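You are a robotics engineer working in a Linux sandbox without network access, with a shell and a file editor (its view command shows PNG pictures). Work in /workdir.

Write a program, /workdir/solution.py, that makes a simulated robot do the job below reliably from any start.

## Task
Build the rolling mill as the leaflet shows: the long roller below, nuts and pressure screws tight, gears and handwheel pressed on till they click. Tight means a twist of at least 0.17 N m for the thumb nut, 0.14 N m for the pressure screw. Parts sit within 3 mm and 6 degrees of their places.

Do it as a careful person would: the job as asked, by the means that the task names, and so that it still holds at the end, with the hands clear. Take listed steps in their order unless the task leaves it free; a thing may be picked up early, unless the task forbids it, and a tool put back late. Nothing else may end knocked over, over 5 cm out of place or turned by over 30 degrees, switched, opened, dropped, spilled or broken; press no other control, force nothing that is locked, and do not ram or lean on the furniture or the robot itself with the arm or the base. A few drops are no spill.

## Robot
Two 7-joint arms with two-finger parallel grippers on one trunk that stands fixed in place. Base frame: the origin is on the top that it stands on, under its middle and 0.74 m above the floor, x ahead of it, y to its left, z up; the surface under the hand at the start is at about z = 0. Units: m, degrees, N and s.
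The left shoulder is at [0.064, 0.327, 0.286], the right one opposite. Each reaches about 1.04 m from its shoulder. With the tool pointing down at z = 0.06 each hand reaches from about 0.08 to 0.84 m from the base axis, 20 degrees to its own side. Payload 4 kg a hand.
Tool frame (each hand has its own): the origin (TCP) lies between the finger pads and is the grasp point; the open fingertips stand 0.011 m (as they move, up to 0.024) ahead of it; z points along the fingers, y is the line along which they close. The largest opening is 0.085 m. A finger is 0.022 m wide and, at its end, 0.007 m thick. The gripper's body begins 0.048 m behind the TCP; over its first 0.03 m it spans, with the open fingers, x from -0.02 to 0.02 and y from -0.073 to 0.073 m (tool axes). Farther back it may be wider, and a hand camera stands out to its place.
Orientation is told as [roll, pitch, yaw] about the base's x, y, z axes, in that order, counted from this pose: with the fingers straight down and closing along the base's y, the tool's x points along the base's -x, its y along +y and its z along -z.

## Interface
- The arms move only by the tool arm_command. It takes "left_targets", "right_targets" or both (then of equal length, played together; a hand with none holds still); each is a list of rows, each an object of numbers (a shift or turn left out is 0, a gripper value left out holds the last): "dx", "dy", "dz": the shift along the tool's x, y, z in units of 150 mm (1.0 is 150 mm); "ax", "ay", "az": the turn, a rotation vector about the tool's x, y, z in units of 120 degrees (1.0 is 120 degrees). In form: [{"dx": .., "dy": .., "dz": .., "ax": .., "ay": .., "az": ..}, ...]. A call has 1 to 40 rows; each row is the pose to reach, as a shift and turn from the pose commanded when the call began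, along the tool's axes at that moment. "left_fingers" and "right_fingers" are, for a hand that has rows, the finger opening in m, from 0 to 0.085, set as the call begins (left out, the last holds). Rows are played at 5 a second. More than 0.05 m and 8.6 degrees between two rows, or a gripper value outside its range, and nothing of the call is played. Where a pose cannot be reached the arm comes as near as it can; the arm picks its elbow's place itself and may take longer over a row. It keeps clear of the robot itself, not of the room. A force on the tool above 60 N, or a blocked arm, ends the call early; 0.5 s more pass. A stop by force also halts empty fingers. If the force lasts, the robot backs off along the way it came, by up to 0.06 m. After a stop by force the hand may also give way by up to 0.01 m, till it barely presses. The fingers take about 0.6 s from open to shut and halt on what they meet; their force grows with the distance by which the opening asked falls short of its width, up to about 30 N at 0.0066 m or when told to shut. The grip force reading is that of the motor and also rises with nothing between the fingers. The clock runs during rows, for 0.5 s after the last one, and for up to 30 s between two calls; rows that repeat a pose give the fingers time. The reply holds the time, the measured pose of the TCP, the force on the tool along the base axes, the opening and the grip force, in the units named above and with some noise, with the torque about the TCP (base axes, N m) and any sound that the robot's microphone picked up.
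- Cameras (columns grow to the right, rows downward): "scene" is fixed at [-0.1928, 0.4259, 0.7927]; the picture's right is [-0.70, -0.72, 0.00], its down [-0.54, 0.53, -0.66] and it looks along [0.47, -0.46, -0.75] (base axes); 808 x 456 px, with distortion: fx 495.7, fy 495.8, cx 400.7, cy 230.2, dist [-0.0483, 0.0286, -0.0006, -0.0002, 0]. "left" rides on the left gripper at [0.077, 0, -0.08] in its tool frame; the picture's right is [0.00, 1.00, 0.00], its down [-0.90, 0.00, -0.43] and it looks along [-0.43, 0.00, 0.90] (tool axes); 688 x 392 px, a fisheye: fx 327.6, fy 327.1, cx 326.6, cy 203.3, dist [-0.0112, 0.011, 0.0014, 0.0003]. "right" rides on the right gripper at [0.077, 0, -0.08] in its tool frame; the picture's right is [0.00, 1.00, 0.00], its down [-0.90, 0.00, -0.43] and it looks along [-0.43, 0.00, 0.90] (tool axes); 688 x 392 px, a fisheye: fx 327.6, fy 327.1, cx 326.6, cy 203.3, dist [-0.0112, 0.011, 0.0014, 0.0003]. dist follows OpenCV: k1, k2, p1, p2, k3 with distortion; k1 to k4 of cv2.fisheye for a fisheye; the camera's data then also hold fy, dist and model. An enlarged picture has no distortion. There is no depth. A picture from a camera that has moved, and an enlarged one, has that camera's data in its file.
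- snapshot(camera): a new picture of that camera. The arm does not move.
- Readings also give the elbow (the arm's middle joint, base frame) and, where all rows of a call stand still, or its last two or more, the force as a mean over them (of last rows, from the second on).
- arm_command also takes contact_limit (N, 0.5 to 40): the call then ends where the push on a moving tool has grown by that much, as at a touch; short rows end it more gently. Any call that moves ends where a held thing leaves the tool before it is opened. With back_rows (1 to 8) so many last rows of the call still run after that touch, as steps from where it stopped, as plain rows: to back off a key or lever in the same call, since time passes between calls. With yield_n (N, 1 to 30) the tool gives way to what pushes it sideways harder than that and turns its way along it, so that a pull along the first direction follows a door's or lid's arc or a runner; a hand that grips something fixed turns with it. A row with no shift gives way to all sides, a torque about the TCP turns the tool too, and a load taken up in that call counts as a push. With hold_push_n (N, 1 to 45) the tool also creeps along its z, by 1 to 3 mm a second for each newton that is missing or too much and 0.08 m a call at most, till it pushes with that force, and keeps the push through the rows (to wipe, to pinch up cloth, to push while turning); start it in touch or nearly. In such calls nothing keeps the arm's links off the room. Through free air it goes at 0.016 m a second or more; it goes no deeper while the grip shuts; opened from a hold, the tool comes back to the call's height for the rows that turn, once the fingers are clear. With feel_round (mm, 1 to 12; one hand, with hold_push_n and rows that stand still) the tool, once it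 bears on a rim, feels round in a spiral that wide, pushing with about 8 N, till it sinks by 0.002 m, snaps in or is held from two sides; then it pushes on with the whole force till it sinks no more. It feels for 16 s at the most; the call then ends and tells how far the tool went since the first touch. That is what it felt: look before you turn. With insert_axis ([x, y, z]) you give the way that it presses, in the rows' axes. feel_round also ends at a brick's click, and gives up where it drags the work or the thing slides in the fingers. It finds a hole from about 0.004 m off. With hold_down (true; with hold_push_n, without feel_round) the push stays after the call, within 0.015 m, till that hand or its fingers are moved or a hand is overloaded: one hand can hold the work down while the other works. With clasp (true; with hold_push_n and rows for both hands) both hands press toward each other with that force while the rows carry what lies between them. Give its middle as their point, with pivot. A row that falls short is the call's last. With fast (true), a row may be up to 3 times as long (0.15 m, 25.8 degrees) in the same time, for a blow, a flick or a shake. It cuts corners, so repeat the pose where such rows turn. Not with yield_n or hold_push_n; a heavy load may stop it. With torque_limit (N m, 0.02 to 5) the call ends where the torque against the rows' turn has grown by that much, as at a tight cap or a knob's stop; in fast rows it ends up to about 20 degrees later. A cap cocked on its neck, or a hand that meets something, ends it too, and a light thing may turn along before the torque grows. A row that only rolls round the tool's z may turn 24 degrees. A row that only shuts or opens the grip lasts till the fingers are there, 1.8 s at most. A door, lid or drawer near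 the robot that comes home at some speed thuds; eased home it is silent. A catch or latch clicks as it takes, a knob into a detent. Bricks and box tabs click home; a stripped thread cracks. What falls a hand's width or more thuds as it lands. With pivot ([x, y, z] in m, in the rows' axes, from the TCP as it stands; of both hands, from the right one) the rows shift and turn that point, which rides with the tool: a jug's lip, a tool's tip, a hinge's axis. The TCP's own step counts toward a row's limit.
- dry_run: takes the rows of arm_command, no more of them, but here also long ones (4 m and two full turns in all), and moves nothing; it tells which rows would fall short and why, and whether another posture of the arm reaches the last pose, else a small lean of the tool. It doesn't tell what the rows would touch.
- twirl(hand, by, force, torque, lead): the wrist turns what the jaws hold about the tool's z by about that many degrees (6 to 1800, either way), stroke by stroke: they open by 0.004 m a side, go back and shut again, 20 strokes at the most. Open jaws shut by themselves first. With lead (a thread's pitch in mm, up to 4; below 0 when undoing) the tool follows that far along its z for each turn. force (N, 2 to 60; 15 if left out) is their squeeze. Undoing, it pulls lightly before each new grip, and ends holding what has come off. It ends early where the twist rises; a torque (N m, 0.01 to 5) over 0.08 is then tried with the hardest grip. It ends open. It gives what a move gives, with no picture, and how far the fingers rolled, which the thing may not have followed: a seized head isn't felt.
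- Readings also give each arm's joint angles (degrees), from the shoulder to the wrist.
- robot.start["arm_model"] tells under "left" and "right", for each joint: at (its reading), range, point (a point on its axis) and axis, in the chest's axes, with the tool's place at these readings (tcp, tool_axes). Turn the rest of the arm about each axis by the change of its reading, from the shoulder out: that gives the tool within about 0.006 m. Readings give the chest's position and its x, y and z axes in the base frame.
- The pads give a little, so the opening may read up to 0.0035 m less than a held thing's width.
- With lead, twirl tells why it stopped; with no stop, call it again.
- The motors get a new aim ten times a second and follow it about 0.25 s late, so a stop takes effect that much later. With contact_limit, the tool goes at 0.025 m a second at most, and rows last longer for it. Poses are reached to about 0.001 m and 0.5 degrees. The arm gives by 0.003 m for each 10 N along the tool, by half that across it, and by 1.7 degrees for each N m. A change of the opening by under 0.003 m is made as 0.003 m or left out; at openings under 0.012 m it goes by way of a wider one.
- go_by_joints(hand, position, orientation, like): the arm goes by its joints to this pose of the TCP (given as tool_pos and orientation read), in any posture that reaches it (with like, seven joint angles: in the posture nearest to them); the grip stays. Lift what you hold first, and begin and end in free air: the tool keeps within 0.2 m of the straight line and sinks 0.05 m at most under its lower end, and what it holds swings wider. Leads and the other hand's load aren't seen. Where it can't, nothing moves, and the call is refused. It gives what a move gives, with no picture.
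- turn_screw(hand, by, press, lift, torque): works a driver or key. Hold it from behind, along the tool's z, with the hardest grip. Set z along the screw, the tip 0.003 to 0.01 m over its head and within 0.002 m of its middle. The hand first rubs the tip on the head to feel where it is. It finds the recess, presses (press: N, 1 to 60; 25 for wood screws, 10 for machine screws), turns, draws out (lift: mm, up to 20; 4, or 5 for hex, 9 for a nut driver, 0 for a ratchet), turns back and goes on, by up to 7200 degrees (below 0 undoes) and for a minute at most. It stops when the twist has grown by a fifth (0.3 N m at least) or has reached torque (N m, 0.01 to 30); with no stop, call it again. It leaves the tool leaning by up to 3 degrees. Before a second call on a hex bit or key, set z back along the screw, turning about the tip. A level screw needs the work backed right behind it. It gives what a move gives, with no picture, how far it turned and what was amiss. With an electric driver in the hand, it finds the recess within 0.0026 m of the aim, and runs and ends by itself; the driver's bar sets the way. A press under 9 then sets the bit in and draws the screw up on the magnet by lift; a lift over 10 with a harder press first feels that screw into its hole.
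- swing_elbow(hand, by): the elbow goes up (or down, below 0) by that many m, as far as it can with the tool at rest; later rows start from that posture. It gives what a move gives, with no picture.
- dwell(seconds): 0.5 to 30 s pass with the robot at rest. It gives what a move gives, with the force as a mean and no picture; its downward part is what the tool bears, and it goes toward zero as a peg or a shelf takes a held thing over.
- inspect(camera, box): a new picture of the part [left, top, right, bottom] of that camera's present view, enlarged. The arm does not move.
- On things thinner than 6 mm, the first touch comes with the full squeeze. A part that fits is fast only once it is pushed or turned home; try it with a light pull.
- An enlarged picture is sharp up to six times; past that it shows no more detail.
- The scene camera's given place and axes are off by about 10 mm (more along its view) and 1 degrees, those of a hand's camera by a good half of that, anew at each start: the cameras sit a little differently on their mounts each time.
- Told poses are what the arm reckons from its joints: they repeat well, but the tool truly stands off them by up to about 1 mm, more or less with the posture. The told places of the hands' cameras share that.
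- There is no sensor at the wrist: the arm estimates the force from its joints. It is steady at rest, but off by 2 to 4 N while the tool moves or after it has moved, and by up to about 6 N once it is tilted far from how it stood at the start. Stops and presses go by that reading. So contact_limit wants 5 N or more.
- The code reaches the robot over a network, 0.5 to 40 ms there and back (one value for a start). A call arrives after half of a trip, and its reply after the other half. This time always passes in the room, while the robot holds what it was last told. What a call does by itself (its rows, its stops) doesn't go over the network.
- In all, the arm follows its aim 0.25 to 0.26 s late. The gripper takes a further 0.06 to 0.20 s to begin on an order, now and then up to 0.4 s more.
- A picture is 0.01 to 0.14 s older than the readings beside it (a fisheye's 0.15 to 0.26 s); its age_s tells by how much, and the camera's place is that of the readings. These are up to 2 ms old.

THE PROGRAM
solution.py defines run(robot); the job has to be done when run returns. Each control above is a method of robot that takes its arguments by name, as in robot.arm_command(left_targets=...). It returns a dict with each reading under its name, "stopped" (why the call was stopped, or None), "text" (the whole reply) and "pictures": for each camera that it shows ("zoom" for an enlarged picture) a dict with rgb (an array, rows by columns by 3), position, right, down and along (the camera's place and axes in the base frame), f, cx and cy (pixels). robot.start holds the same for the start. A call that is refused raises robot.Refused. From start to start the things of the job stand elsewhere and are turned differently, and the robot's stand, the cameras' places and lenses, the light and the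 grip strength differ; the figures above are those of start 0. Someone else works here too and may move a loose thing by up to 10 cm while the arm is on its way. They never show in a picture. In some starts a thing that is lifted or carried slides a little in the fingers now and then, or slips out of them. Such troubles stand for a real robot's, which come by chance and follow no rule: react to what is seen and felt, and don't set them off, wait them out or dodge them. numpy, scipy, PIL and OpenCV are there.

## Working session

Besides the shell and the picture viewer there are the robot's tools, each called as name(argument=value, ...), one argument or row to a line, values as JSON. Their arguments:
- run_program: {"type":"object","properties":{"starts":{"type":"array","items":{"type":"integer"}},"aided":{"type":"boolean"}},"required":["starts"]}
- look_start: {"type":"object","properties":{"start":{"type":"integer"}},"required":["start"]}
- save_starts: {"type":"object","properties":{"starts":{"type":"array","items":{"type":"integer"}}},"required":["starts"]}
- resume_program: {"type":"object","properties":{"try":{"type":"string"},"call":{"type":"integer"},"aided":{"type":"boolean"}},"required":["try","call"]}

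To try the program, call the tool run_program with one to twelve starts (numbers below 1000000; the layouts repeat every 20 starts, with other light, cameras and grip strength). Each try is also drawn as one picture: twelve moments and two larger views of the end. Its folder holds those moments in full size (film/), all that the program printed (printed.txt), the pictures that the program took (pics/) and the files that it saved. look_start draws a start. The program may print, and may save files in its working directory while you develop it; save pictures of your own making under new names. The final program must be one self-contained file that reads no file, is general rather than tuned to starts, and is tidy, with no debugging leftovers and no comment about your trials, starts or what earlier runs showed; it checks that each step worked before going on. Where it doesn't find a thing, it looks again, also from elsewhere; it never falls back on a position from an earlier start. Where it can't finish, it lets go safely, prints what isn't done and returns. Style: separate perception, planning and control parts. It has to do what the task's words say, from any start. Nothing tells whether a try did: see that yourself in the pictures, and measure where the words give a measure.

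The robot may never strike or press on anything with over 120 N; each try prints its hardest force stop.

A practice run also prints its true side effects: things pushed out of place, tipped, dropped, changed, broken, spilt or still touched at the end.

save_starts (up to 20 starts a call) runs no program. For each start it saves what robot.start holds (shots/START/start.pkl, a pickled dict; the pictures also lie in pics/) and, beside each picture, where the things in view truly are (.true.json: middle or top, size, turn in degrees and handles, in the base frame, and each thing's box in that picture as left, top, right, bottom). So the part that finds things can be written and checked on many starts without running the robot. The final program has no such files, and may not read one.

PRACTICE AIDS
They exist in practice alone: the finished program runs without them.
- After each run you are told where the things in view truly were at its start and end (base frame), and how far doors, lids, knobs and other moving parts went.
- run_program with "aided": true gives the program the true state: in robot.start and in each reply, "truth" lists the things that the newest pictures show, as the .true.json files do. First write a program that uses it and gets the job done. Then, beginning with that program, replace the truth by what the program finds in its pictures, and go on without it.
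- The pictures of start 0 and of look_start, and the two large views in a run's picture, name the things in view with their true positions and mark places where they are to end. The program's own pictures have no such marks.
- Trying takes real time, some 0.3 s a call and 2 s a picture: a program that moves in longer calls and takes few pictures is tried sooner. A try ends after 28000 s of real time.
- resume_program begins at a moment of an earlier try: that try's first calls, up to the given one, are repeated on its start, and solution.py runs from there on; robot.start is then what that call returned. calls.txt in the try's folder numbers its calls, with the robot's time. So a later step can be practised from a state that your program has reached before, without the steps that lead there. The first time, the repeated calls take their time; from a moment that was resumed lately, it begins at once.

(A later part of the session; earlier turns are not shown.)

```bash
cd /workdir; ls; ls src dev runs; wc -l src/*.py; cat src/a_geometry.py src/b_models.py
```

```text
dev
pics
runs
shots
solution.py
src
start0
dev:
build.py
cal1.py
e1.py
e2.py
e3.py
e4.py
kin0.py
lib0.py
m1.pkl
m1.py
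m10.py
m2.pkl
m2.py
m3.pkl
m3.py
m4.py
m5.py
m6.py
m7.py
m8.py
m9.py
meas.py
mont.py
off.py
t1.py
t2.py
t3.py
x1.py
x2.py

runs:
002_start1
003_start1
004_start1
005_start1
006_start1
007_start1
008_start1
009_start0
010_start0
011_start0
012_start0
012_start2
013_start1
013_start10
013_start12
013_start13
013_start14
013_start17
013_start4
013_start5
013_start7
013_start9

src:
a_geometry.py
b_models.py
c_perception.py
d_recognition.py
e_planning.py
g_control.py
  250 src/a_geometry.py
  304 src/b_models.py
  240 src/c_perception.py
  176 src/d_recognition.py
   82 src/e_planning.py
  115 src/g_control.py
 1167 total
"""Builds the rolling mill of the leaflet with a two-armed robot.

Lengths are in millimetres and angles in degrees; only the Hand class speaks the robot's
units. A pose is a 4 x 4 matrix. The file has five parts: geometry, models, perception,
planning and control.
"""
import itertools
from dataclasses import dataclass, field
from functools import cached_property, lru_cache

import cv2
import numpy as np
from scipy.optimize import least_squares
from scipy.spatial.transform import Rotation

# ======================================================================================
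# Geometry
# ======================================================================================

X, Y, Z = np.eye(3)


def unit(vector):
    return vector / np.maximum(np.linalg.norm(vector, axis=-1, keepdims=True), 1e-9)


def pose_of(rotation=np.eye(3), place=(0, 0, 0)):
    pose = np.eye(4)
    pose[:3, :3], pose[:3, 3] = rotation, place
    return pose


def shift(x=0.0, y=0.0, z=0.0):
    return pose_of(place=(x, y, z))


def turn(axis, degrees):
    return pose_of(cv2.Rodrigues(unit(axis) * np.radians(degrees))[0])


def twist(step):
    """The pose for a shift and a rotation vector, six numbers in all."""
    return pose_of(cv2.Rodrigues(np.radians(step[3:6]))[0], step[:3])


def rotation_vector(rotation):
    return Rotation.from_matrix(rotation).as_rotvec(degrees=True)


def inverse(pose):
    return pose_of(pose[:3, :3].T, -pose[:3, :3].T @ pose[:3, 3])


def apply(pose, points):
    return points @ pose[:3, :3].T + pose[:3, 3]


def moved(pose, by):
    """The pose, shifted along the base axes."""
    return shift(*by) @ pose


def gap_between(a, b):
    """How far apart two poses are: (millimetres, degrees)."""
    cosine = (np.trace(a[:3, :3].T @ b[:3, :3]) - 1) / 2
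    return np.linalg.norm(a[:3, 3] - b[:3, 3]), np.degrees(np.arccos(np.clip(cosine, -1, 1)))


def angle_between(a, b):
    return np.degrees(np.arccos(np.clip(unit(a) @ unit(b), -1, 1)))


def turn_onto(a, b):
    """The least turn that brings direction a onto direction b."""
    axis = np.cross(a, b)
    if np.linalg.norm(axis) < 1e-6:
        axis = np.cross(a, np.eye(3)[np.argmin(np.abs(a))])
    return turn(axis, angle_between(a, b))


def blend(a, b, share):
    rotation = twist(np.r_[0, 0, 0, share * rotation_vector(a[:3, :3].T @ b[:3, :3])])
    return pose_of((a @ rotation)[:3, :3], a[:3, 3] + share * (b[:3, 3] - a[:3, 3]))


def spaced(low, high, step):
    """Middles of equal pieces of a stretch, none longer than step."""
    count = max(1, int(np.ceil(abs(high - low) / step)))
    return low + (high - low) * (np.arange(count) + 0.5) / count


def line_samples(start, end, step):
    """Points on a line, with its direction and a direction across it."""
    start, end = np.asarray(start, float), np.asarray(end, float)
    length = np.linalg.norm(end - start)
    along = (end - start) / length
    points = start + spaced(0, length, step)[:, None] * along
    across = np.eye(3)[np.argmin(np.abs(along))]
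    return np.stack(np.broadcast_arrays(points, along, across), axis=1)


class Box:
    def __init__(self, xs, ys, zs):
        self.low, self.high = np.sort(np.array([xs, ys, zs], float), axis=1).T

    def distance(self, points):
        x, y, z = (np.abs(points[..., k] - (self.low[k] + self.high[k]) / 2)
                   - (self.high[k] - self.low[k]) / 2 for k in range(3))
        outside = np.sqrt(np.maximum(x, 0) ** 2 + np.maximum(y, 0) ** 2 + np.maximum(z, 0) ** 2)
        return outside + np.minimum(np.maximum(np.maximum(x, y), z), 0)

    def corners(self):
        return np.array(list(itertools.product(*zip(self.low, self.high))))

    def creases(self, step):
        pairs = itertools.combinations(self.corners(), 2)
        return np.concatenate([line_samples(a, b, step) for a, b in pairs if np.sum(a != b) == 1])

    def limbs(self, eye, step):
        return np.zeros((0, 3, 3))

    def skin(self, step):
        ticks = [np.linspace(a, b, 1 + int(np.ceil((b - a) / step))) for a, b in zip(self.low, self.high)]
        points = np.stack(np.meshgrid(*ticks), axis=-1).reshape(-1, 3)
        return points[self.distance(points) > -1e-6]


class Rod:
    """A cylinder or cone along one of the axes, from span[0] to span[1]."""

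    def __init__(self, span, radius, end_radius=None, at=(0, 0), axis=2):
        self.span, self.radii = np.array(span, float), np.array([radius, end_radius or radius], float)
        self.axis, self.others = axis, [k for k in range(3) if k != axis]
        self.origin = np.zeros(3)
        self.origin[self.others] = at
        reach = np.full(3, self.radii.max())
        self.low, self.high = self.origin - reach, self.origin + reach
        self.low[axis], self.high[axis] = self.span

    def distance(self, points):
        height = points[..., self.axis]
        a, b = (points[..., k] - self.origin[k] for k in self.others)
        share = np.clip((height - self.span[0]) / (self.span[1] - self.span[0]), 0, 1)
        side = np.sqrt(a * a + b * b) - self.radii[0] - share * (self.radii[1] - self.radii[0])
        end = np.maximum(self.span[0] - height, height - self.span[1])
        outside = np.sqrt(np.maximum(side, 0) ** 2 + np.maximum(end, 0) ** 2)
        return outside + np.minimum(np.maximum(side, end), 0)

    def _ring(self, height, radius, angles):
        axis, (u, v) = np.eye(3)[self.axis], np.eye(3)[self.others]
        outward = np.cos(angles)[:, None] * u + np.sin(angles)[:, None] * v
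        points = self.origin + height * axis + radius * outward
        return np.stack([points, np.cross(axis, outward), outward], axis=1)

    def corners(self):
        angles = spaced(0, 2 * np.pi, np.pi / 8)
        return np.concatenate([self._ring(h, r, angles)[:, 0] for h, r in zip(self.span, self.radii)])

    def creases(self, step):
        return np.concatenate([self._ring(h, r, spaced(0, 2 * np.pi, step / r))
                               for h, r in zip(self.span, self.radii)])

    def limbs(self, eye, step):
        """The two lines along which the side is seen edge-on."""
        a, b = (eye - self.origin)[self.others]
        slope = (self.radii[1] - self.radii[0]) / (self.span[1] - self.span[0])
        cosine = (self.radii[0] + slope * (eye[self.axis] - self.span[0])) / max(np.hypot(a, b), 1e-6)
        if abs(cosine) > 0.5:
            return np.zeros((0, 3, 3))
        angles = np.arctan2(b, a) + np.array([-1, 1]) * np.arccos(cosine)
        starts, ends = (self._ring(h, r, angles)[:, 0] for h, r in zip(self.span, self.radii))
        return np.concatenate([line_samples(start, end, step) for start, end in zip(starts, ends)])

    def skin(self, step):
        shares = np.linspace(0, 1, 1 + int(np.ceil(np.ptp(self.span) / step)))
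        rings = [(np.interp(s, (0, 1), self.span), np.interp(s, (0, 1), self.radii)) for s in shares]
        rings += [(h, r) for h, full in zip(self.span, self.radii) for r in np.arange(full - step, 0.1, -step)]
        return np.concatenate([self._ring(h, r, spaced(0, 2 * np.pi, min(step / r, 1)))[:, 0] for h, r in rings])


class Shape:
    """Boxes and rods joined together, less some hollows; lines are further visible edges."""

    def __init__(self, solids, hollows=(), lines=(), step=1.5):
        self.solids, self.hollows, self.lines, self.step = list(solids), list(hollows), lines, step
        self.low = np.min([solid.low for solid in self.solids], axis=0)
        self.high = np.max([solid.high for solid in self.solids], axis=0)
        self.bounds = Box(*zip(self.low, self.high))

    def distance(self, points):
        """Signed distance from the surface, below zero inside."""
        result = self.solids[0].distance(points)
        for solid in self.solids[1:]:
            result = np.minimum(result, solid.distance(points))
        for hollow in self.hollows:
            result = np.maximum(result, -hollow.distance(points))
        return result

    @cached_property
    def corners(self):
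        return np.concatenate([solid.corners() for solid in self.solids])

    @cached_property
    def radius(self):
        return np.linalg.norm(self.corners, axis=1).max()

    @lru_cache(maxsize=None)
    def skin(self, step):
        """Points on the outer surface."""
        points = np.concatenate([solid.skin(step) for solid in self.solids])
        return points[np.abs(self.distance(points)) < 1e-3]

    @cached_property
    def creases(self):
        """Samples (point, direction, direction across) of the edges at which the surface bends."""
        samples = np.concatenate([piece.creases(self.step) for piece in self.solids + self.hollows]
                                 + [line_samples(a, b, self.step) for a, b in self.lines])
        angles = spaced(0, 2 * np.pi, np.pi / 6)[:, None, None]
        around = np.cos(angles) * samples[:, 2] + np.sin(angles) * np.cross(samples[:, 1], samples[:, 2])
        inside = np.sum(self.distance(samples[:, 0] + 0.2 * around) < 0, axis=0)
        samples = samples[inside % 6 != 0]
        return samples[np.unique(np.round(samples[:, 0], 1), axis=0, return_index=True)[1]]

    def hides(self, points, eye, depth=0.1):
        """Which of the points can't be seen from the eye because the shape is in the way."""
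        rays = unit(eye - points)
        safe = np.where(np.abs(rays) < 1e-6, 1e-6, rays)
        walls = (np.array([self.low, self.high])[:, None] - points) / safe
        travel, end = np.maximum(walls.min(axis=0).max(axis=1), 0.6), walls.max(axis=0).min(axis=1)
        end = np.minimum(end, np.linalg.norm(eye - points, axis=1))
        hidden = np.zeros(len(points), bool)
        live = np.flatnonzero(travel < end)
        ahead = np.arange(6)[:, None]
        stride = 0.7
        while len(live):
            distances = self.distance(points[live] + (travel[live] + stride * ahead)[..., None] * rays[live])
            hidden[live] = distances.min(axis=0) < -depth
            travel[live] += 5 * stride + np.maximum(distances[-1], stride)
            live = live[~hidden[live] & (travel[live] < end[live])]
            stride = 2.0
        return hidden

    def edges_seen_from(self, eye):
        """Points and directions of the edges and outlines that show from the eye."""
        limbs = np.concatenate([solid.limbs(eye, self.step) for solid in self.solids])
        samples = np.concatenate([self.creases, limbs[np.abs(self.distance(limbs[:, 0])) < 0.05]])
        slanted = np.abs(np.sum(unit(eye - samples[:, 0]) * samples[:, 1], axis=1)) < 0.97
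        samples = samples[slanted]
        samples = samples[~self.hides(samples[:, 0], eye)]
        return samples[:, 0], samples[:, 1]


@dataclass(eq=False)
class Body:
    """A shape somewhere on the bench; kind tells which part of the mill it is, if any."""
    shape: Shape
    pose: np.ndarray
    kind: "Kind" = None

    @property
    def place(self):
        return self.pose[:3, 3]

    def distance(self, points):
        return self.shape.distance(apply(inverse(self.pose), points))

    def hides(self, points, eye):
        back = inverse(self.pose)
        return self.shape.hides(apply(back, points), apply(back, eye))

    def at(self, pose):
        return Body(self.shape, pose, self.kind)


def clearance(points, bodies, enough):
    """The least distance of the points from the bodies, or enough if that is less."""
    least = enough
    middle = (points.min(axis=0) + points.max(axis=0)) / 2
    spread = np.linalg.norm(np.ptp(points, axis=0)) / 2
    for body in bodies:
        if np.linalg.norm(body.place - middle) > spread + body.shape.radius + least:
            continue
        local = apply(inverse(body.pose), points)
        near = np.all((local > body.shape.low - max(least, 0)) & (local < body.shape.high + max(least, 0)), axis=1)
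        if near.any():
            least = min(least, body.shape.distance(local[near]).min())
    return least


# ======================================================================================
# Models: the shapes of the kit and of the gripper, and what the leaflet asks for
# ======================================================================================
# The bench's axes have their origin on the table under the middle of the mill's frame;
# x points towards the leaflet and the shafts point along -y.

BOTH = (-1, 1)
BOARD_TOP = 12.0
HOUSING_Y = 41.72
STUD_X = 23.05
SILL_TOP = 45.55
POST_TOP = 109.4
STUD_TOP = 131.8
SHORT_HALF, TALL_HALF = 6.93, 15.25
LOWER_AXIS = SILL_TOP + 2 * SHORT_HALF
UPPER_AXIS = LOWER_AXIS + 2 * TALL_HALF
BRIDGE_THICKNESS, BOSS_TOP = 10.14, 13.28
JOURNAL_END, SHORT_END, LONG_END = 54.2, 66.8, 82.8
GEAR_HALF, HUB_HALF = 5.5, 7.0
ALONG_SHAFT = turn(X, 90)
UPSIDE_DOWN = STRAIGHT_DOWN = turn(Y, 180)
WIDE_OPEN = 85.0
CAMERA_PLACE = np.array([77.0, 0, -81])
CLEAR_SIGHT = np.array([-0.225, 0, 0.974])
PARKED_ANGLES = np.array([0, 0, 0, 85, 0, 30, 0])


def centred(x, y, zs):
    return Box((-x, x), (-y, y), zs)


def frame_shape():
    solids = [centred(63.15, 64.1, (BOARD_TOP, 15)), centred(53.75, 54.36, (BOARD_TOP, 26))]
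    for side in BOTH:
        ys = side * HOUSING_Y + np.array([-7.62, 7.62])
        solids.append(Box((-13.58, 13.58), ys, (26, SILL_TOP)))
        for end in BOTH:
            top = STUD_TOP - 1.5 if end * side < 0 else 116
            solids += [Box((end * 13.58, end * 32.25), ys, (26, POST_TOP)),
                       Rod((POST_TOP, top), 3, at=(end * STUD_X, side * HOUSING_Y))]
    return Shape(solids, step=2.5)


def block_shape(half, grooved_faces):
    flanges = [Box((-16.8, 16.8), (side * 8.47, side * 11.4), (-half, half)) for side in BOTH]
    grooves = [Rod((-11.41, 11.41), 7.15, at=(0, face * (half + 0.1)), axis=1) for face in grooved_faces]
    lips = [((end * 7.15, -11.4, face * half), (end * 7.15, 11.4, face * half))
            for end in BOTH for face in grooved_faces]
    return Shape([centred(13, 11.4, (-half, half))] + flanges, grooves, lips, step=1.2)


def roller_shape(shaft_end):
    return Shape([Rod((-29.3, 29.3), 15), Rod((-53.2, -29.3), 6.93), Rod((29.3, JOURNAL_END), 6.93),
                  Rod((JOURNAL_END, shaft_end), 4.9)], step=2)


def bridge_shape():
    solids, hollows = [centred(14.76, HOUSING_Y - 9.84, (0, BRIDGE_THICKNESS))], []
    for y in (-HOUSING_Y, HOUSING_Y):
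        solids += [Box((-32.7, 32.7), (y - 9.84, y + 9.84), (0, BRIDGE_THICKNESS)),
                   Rod((BRIDGE_THICKNESS, BOSS_TOP), 9, at=(0, y))]
        hollows += [Rod((-0.01, BOSS_TOP + 0.01), 5.25, at=(0, y))]
        hollows += [Rod((-0.01, BRIDGE_THICKNESS + 0.01), 3.47, at=(end * STUD_X, y)) for end in BOTH]
    return Shape(solids, hollows)


def nut_shape():
    return Shape([Rod((0, 5), 6), Rod((5, 14), 12.5), Rod((14, 15), 12.5, 11.5)],
                 [Rod((-0.01, 15.01), 3.2)], step=1.2)


def screw_shape():
    return Shape([Rod((15.1, 28), 14.7), Rod((-10.8, 15.1), 7), Rod((-26, -10.8), 3.93),
                  Rod((-28, -26), 2, 3.93)], step=1.2)


def gear_shape():
    return Shape([Rod((-GEAR_HALF, GEAR_HALF), 15.3)], [Rod((-5.51, 5.51), 5.2)], step=1.2)


def wheel_shape():
    dishes = [Rod((face * 2, face * 6.01)[::face], 28) for face in BOTH]
    rim = [Rod((-6, -4.4), 35.9, 37.5), Rod((-4.4, 4.4), 37.5), Rod((4.4, 6), 37.5, 35.9)]
    return Shape(rim, dishes + [Rod((-6.01, 6.01), 6.25)], step=2)


def fingertip(opening):
    """How far ahead of the tool's origin the fingers end."""
    return np.sqrt(57.15 ** 2 - (opening / 2 - 5.5) ** 2) - 32.8


@lru_cache(maxsize=None)
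def gripper_parts(opening):
    """The fingers, the knuckles and the rest of the hand, in the tool's axes."""
    half, tip = opening / 2, fingertip(opening)
    fingers, knuckles = [], [centred(12, 42, (-100, -48))]
    for side in BOTH:
        fingers += [Box((-11, 11), (side * half, side * (half + 7)), (tip - 37.5, tip)),
                    Box((-6.5, 6.5), (side * (half + 7), side * (half + 13.5)), (tip - 45, tip - 6.5))]
        knuckles += [Box((-13.5, 13.5), (side * (half + 1), side * (half + 20)), (tip - 58, tip - 37.5)),
                     Box((-13.5, 13.5), (side * (half + 1), side * (half + 32)), (tip - 58, tip - 44)),
                     Box((-19.5, 19.5), (side * 8, side * max(65, half + 32)), (-100, tip - 58))]
    rest = [Rod((-310, -100), 40), Box((-56, -30), (-16, 16), (-121, -83)),
            Box((62, 100), (-16, 16), (-117, -82)), Box((30, 83), (-16, 16), (-133, -105)),
            Box((35, 83), (-46, 46), (-172, -133))]
    return Shape(fingers), Shape(knuckles), Shape(rest)


@lru_cache(maxsize=None)
def gripper_skins(opening):
    return [part.skin(step) for part, step in zip(gripper_parts(opening), (2.8, 5, 11))]


@dataclass(frozen=True, eq=False)
class Pinch:
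    """A family of grips: the jaws close along across, on both sides of the middle."""
    across: np.ndarray
    width: float
    bites: tuple
    middle: tuple = (0, 0, 0)
    sidesteps: tuple = (0,)
    cost: float = 0.0


@dataclass(frozen=True, eq=False)
class Kind:
    """A sort of part. Its flips and, if round, all turns about z leave it looking the same."""
    name: str
    shape: Shape
    pinches: tuple
    rests: tuple
    flips: tuple = ()
    is_round: bool = False
    warm: bool = None

    @cached_property
    def symmetries(self):
        spins = [turn(Z, angle) for angle in range(0, 360, 15 if self.is_round else 360)]
        return np.array([flip @ spin for flip in (np.eye(4), *self.flips) for spin in spins])

    def at(self, pose):
        return Body(self.shape, pose, self)

    def nearest_alike(self, pose, model):
        """Of the poses that look the same as the given one, that which is nearest to the model."""
        poses = [pose @ flip for flip in (np.eye(4), *self.flips)]
        if self.is_round:
            poses = [pose_of((turn_onto(model[:3, 2], p[:3, 2]) @ model)[:3, :3], p[:3, 3]) for p in poses]
        return min(poses, key=lambda p: gap_between(p, model)[1])


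HALF_TURN = turn(Z, 180)
ALL_FACES = (Z, X, Y, -Z)
ROLLER_PINCHES = (Pinch(Y, 30, (12, 8)),)
GEAR_PINCHES = (Pinch(Y, 30, (7, 5, 3), sidesteps=(-6, -4, -2, 0, 2, 4, 6)),)
SHORT_BLOCK = Kind("short bearing block", block_shape(SHORT_HALF, (1,)),
                   (Pinch(Y, 22.8, (5, 2.5, 0, -3.5)), Pinch(X, 33.6, (5, 0, -3), cost=3),
                    Pinch(Z, 13.9, (8, 3), cost=3)), ALL_FACES, (HALF_TURN,))
TALL_BLOCK = Kind("tall bearing block", block_shape(TALL_HALF, BOTH),
                  (Pinch(Y, 22.8, (6, -2.5, -5)), Pinch(X, 33.6, (6, 2, -2), cost=3),
                   Pinch(Z, 30.5, (6, 2, -2), cost=3)), (Z, X, Y), (HALF_TURN, turn(X, 180), UPSIDE_DOWN))
LONG_ROLLER = Kind("long roller", roller_shape(LONG_END), ROLLER_PINCHES, (X,), is_round=True)
SHORT_ROLLER = Kind("short roller", roller_shape(SHORT_END), ROLLER_PINCHES, (X,), is_round=True)
BRIDGE = Kind("top bridge", bridge_shape(), (Pinch(X, 29.5, (5, 3.5), (0, 0, 5)),),
              (Z, -Z, X), (HALF_TURN,))
NUT = Kind("thumb nut", nut_shape(), (Pinch(Y, 25, (4, 2), (0, 0, 10)),), (Z, X, -Z), is_round=True)
SCREW = Kind("pressure screw", screw_shape(), (Pinch(Y, 30, (7, 4), (0, 0, 21.5)),),
             (unit(np.array([0.966, 0, 0.259])), -Z), is_round=True)
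BRASS_GEAR = Kind("brass gear", gear_shape(), GEAR_PINCHES, (Z,), (UPSIDE_DOWN,), True, warm=True)
BLACK_GEAR = Kind("black gear", gear_shape(), GEAR_PINCHES, (Z,), (UPSIDE_DOWN,), True, warm=False)
WHEEL = Kind("handwheel", wheel_shape(), (Pinch(Y, 75, (10, 5, 2)),), (Z,), (UPSIDE_DOWN,), True)

FRAME = Body(frame_shape(), np.eye(4))
BOARD = Body(Shape([Box((-135, 113), (-328, 329), (0, BOARD_TOP))], step=6), np.eye(4))
TABLE = Body(Shape([Box((-360, 400), (-570, 600), (-40, 0))]), np.eye(4))
CUPS = [Body(Shape([Rod((0, 17.8), 12)], [Rod((0, 17.81), 4.4)]), shift(-108.3, y, BOARD_TOP))
        for y in (27.7, -33.1)]


def kit_fixtures():
    """What is fixed to the board besides the frame: cups, pins, cradles, bars and holders."""
    cradle = Shape([Box((end * 15.5, end * 19.3), (side * 19.1, side * 24.7), (0, 15.7))
                    for end in BOTH for side in BOTH])
    pin = Shape([Rod((0, 8), 2.3)])
    bars = Shape([Box((-28, 28), (side * 32, side * 38), (0, 8)) for side in BOTH])
    gear_holder = Shape([centred(16.4, 9.9, (0, 7.5))], [centred(14.1, 6.3, (0, 7.51))])
    wheel_holder = Shape([centred(33, 11.5, (0, 13.3))], [centred(29, 7.6, (0, 13.31))])
    layout = [(cradle, 55, 220), (cradle, 75, -200.4), (pin, -108, 84.6), (pin, -108, -90), (bars, -2, -200.3),
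              (gear_holder, -80, -176), (gear_holder, -80, -231), (wheel_holder, -80, -292)]
    return CUPS + [Body(shape, shift(x, y, BOARD_TOP)) for shape, x, y in layout]


def room_bodies():
    """The space that is left to the leaflet behind the board and to the wall on the right."""
    leaflet = Body(Shape([Box((0, 200), (-290, 290), (0, 370))]), shift(122, 0, 0) @ turn(Y, 26))
    wall = Body(Shape([Box((-600, 600), (-700, -580), (0, 1200))]), np.eye(4))
    return [leaflet, wall]


ROOM = room_bodies()
TRUNK = Shape([Rod((0, 70), 52), Box((-80, 75), (-32, 32), (70, 115)), Rod((115, 1000), 25)]
              + [Rod((0, 340), 52, at=(60, side * 330)) for side in BOTH])


class Arm:
    """The kinematics of one arm that holds its elbow up. Calibration finds its base on the
    bench, its joints' offsets, and the mount: the true camera in the told camera's axes."""

    def __init__(self, start, side):
        model = start["arm_model"][side]
        points, axes = 1000 * np.array(model["point"] + [model["tcp"]]), np.array(model["axis"], float)
        for k in reversed(range(7)):
            back = shift(*points[k]) @ turn(axes[k], -model["at"][k]) @ shift(*-points[k])
            points[k + 1:], axes[k + 1:] = apply(back, points[k + 1:]), axes[k + 1:] @ back[:3, :3].T
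        points += 1000 * np.array(start["chest position"])
        self.signs = np.sign(axes[:, 1] + axes[:, 2])
        self.shoulder = np.r_[points[0, :2], points[1, 2]]
        self.upper, self.fore, self.last = np.diff(points[[1, 3, 5, 7], 2])
        self.base, self.mount, self.offsets = np.eye(4), np.eye(4), np.zeros(7)

    def angles(self, tools):
        """The joints' angles for tool poses on the bench, all counted about +z or +y."""
        tools = inverse(self.base) @ np.asarray(tools)
        x, y, z = (tools[:, :3, 3] - self.last * tools[:, :3, 2] - self.shoulder).T
        cosine = (x * x + y * y + z * z - self.upper ** 2 - self.fore ** 2) / (2 * self.upper * self.fore)
        heading, bend = np.arctan2(y, x), np.arccos(np.clip(cosine, -1, 1))
        lean = np.arctan2(np.hypot(x, y), z) - np.arctan2(self.fore * np.sin(bend), self.upper + self.fore * cosine)
        forearms = Rotation.from_euler("ZY", np.c_[heading, lean + bend]).inv().as_matrix()
        wrist = forearms @ tools[:, :3, :3] @ HALF_TURN[:3, :3]
        roll, spin = np.arctan2(wrist[:, 1, 2], wrist[:, 0, 2]), np.arctan2(wrist[:, 2, 1], -wrist[:, 2, 0])
        nod = np.arccos(np.clip(wrist[:, 2, 2], -1, 1))
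        return np.degrees(np.c_[heading, lean, np.zeros_like(lean), bend, roll, nod, spin])

    def links(self, angles):
        """The tool's pose at these angles, and points on the arm's middle line."""
        upper = self.base @ shift(*self.shoulder) @ turn(Z, angles[0]) @ turn(Y, angles[1])
        elbow = upper @ shift(z=self.upper) @ turn(Z, angles[2]) @ turn(Y, angles[3])
        wrist = elbow @ shift(z=self.fore) @ turn(Z, angles[4]) @ turn(Y, angles[5]) @ turn(Z, angles[6])
        spine = np.vstack([apply(upper, self.upper / 2 * Z), np.linspace(elbow[:3, 3], wrist[:3, 3], 5)])
        return wrist @ shift(z=self.last) @ HALF_TURN, spine

    def told_axes(self, told_tool):
        """What turns told poses into poses on the bench while the tool stands like this."""
        angles = self.angles([self.base @ told_tool])[0]
        return self.links(angles + self.offsets)[0] @ inverse(self.links(angles)[0]) @ self.base

    def strain(self, tools):
        """How awkward each pose is for the arm; infinite where it is out of reach."""
        heading, lean, _, bend, roll, nod, spin = np.abs(self.angles(tools)).T
        excess = np.array([(heading - 110) / 40, (lean - 100) / 15, (bend - 122) / 16, (35 - bend) / 20,
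                           (roll - 80) / 70, (28 - nod) / 18, (nod - 100) / 12, (spin - 135) / 32])
        return np.where(excess.max(axis=0) < 1, 3 * np.sum(np.maximum(excess, 0) ** 2, axis=0), np.inf)

    def between(self, start, end):
        """The poses that the tool passes as the joints turn evenly from one pose to the other."""
        first, last = self.angles([start, end])
        count = int(max(gap_between(start, end)[0] / 12, np.abs(last - first).max() / 7)) + 2
        return [self.links(angles)[0] for angles in np.linspace(first, last, count)[1:]]

    def parked(self):
        """A pose high up and out of the other arm's way."""
        return self.links(PARKED_ANGLES)[0]

    def surroundings(self):
        return [Body(TRUNK, self.base), TABLE] + ROOM
```

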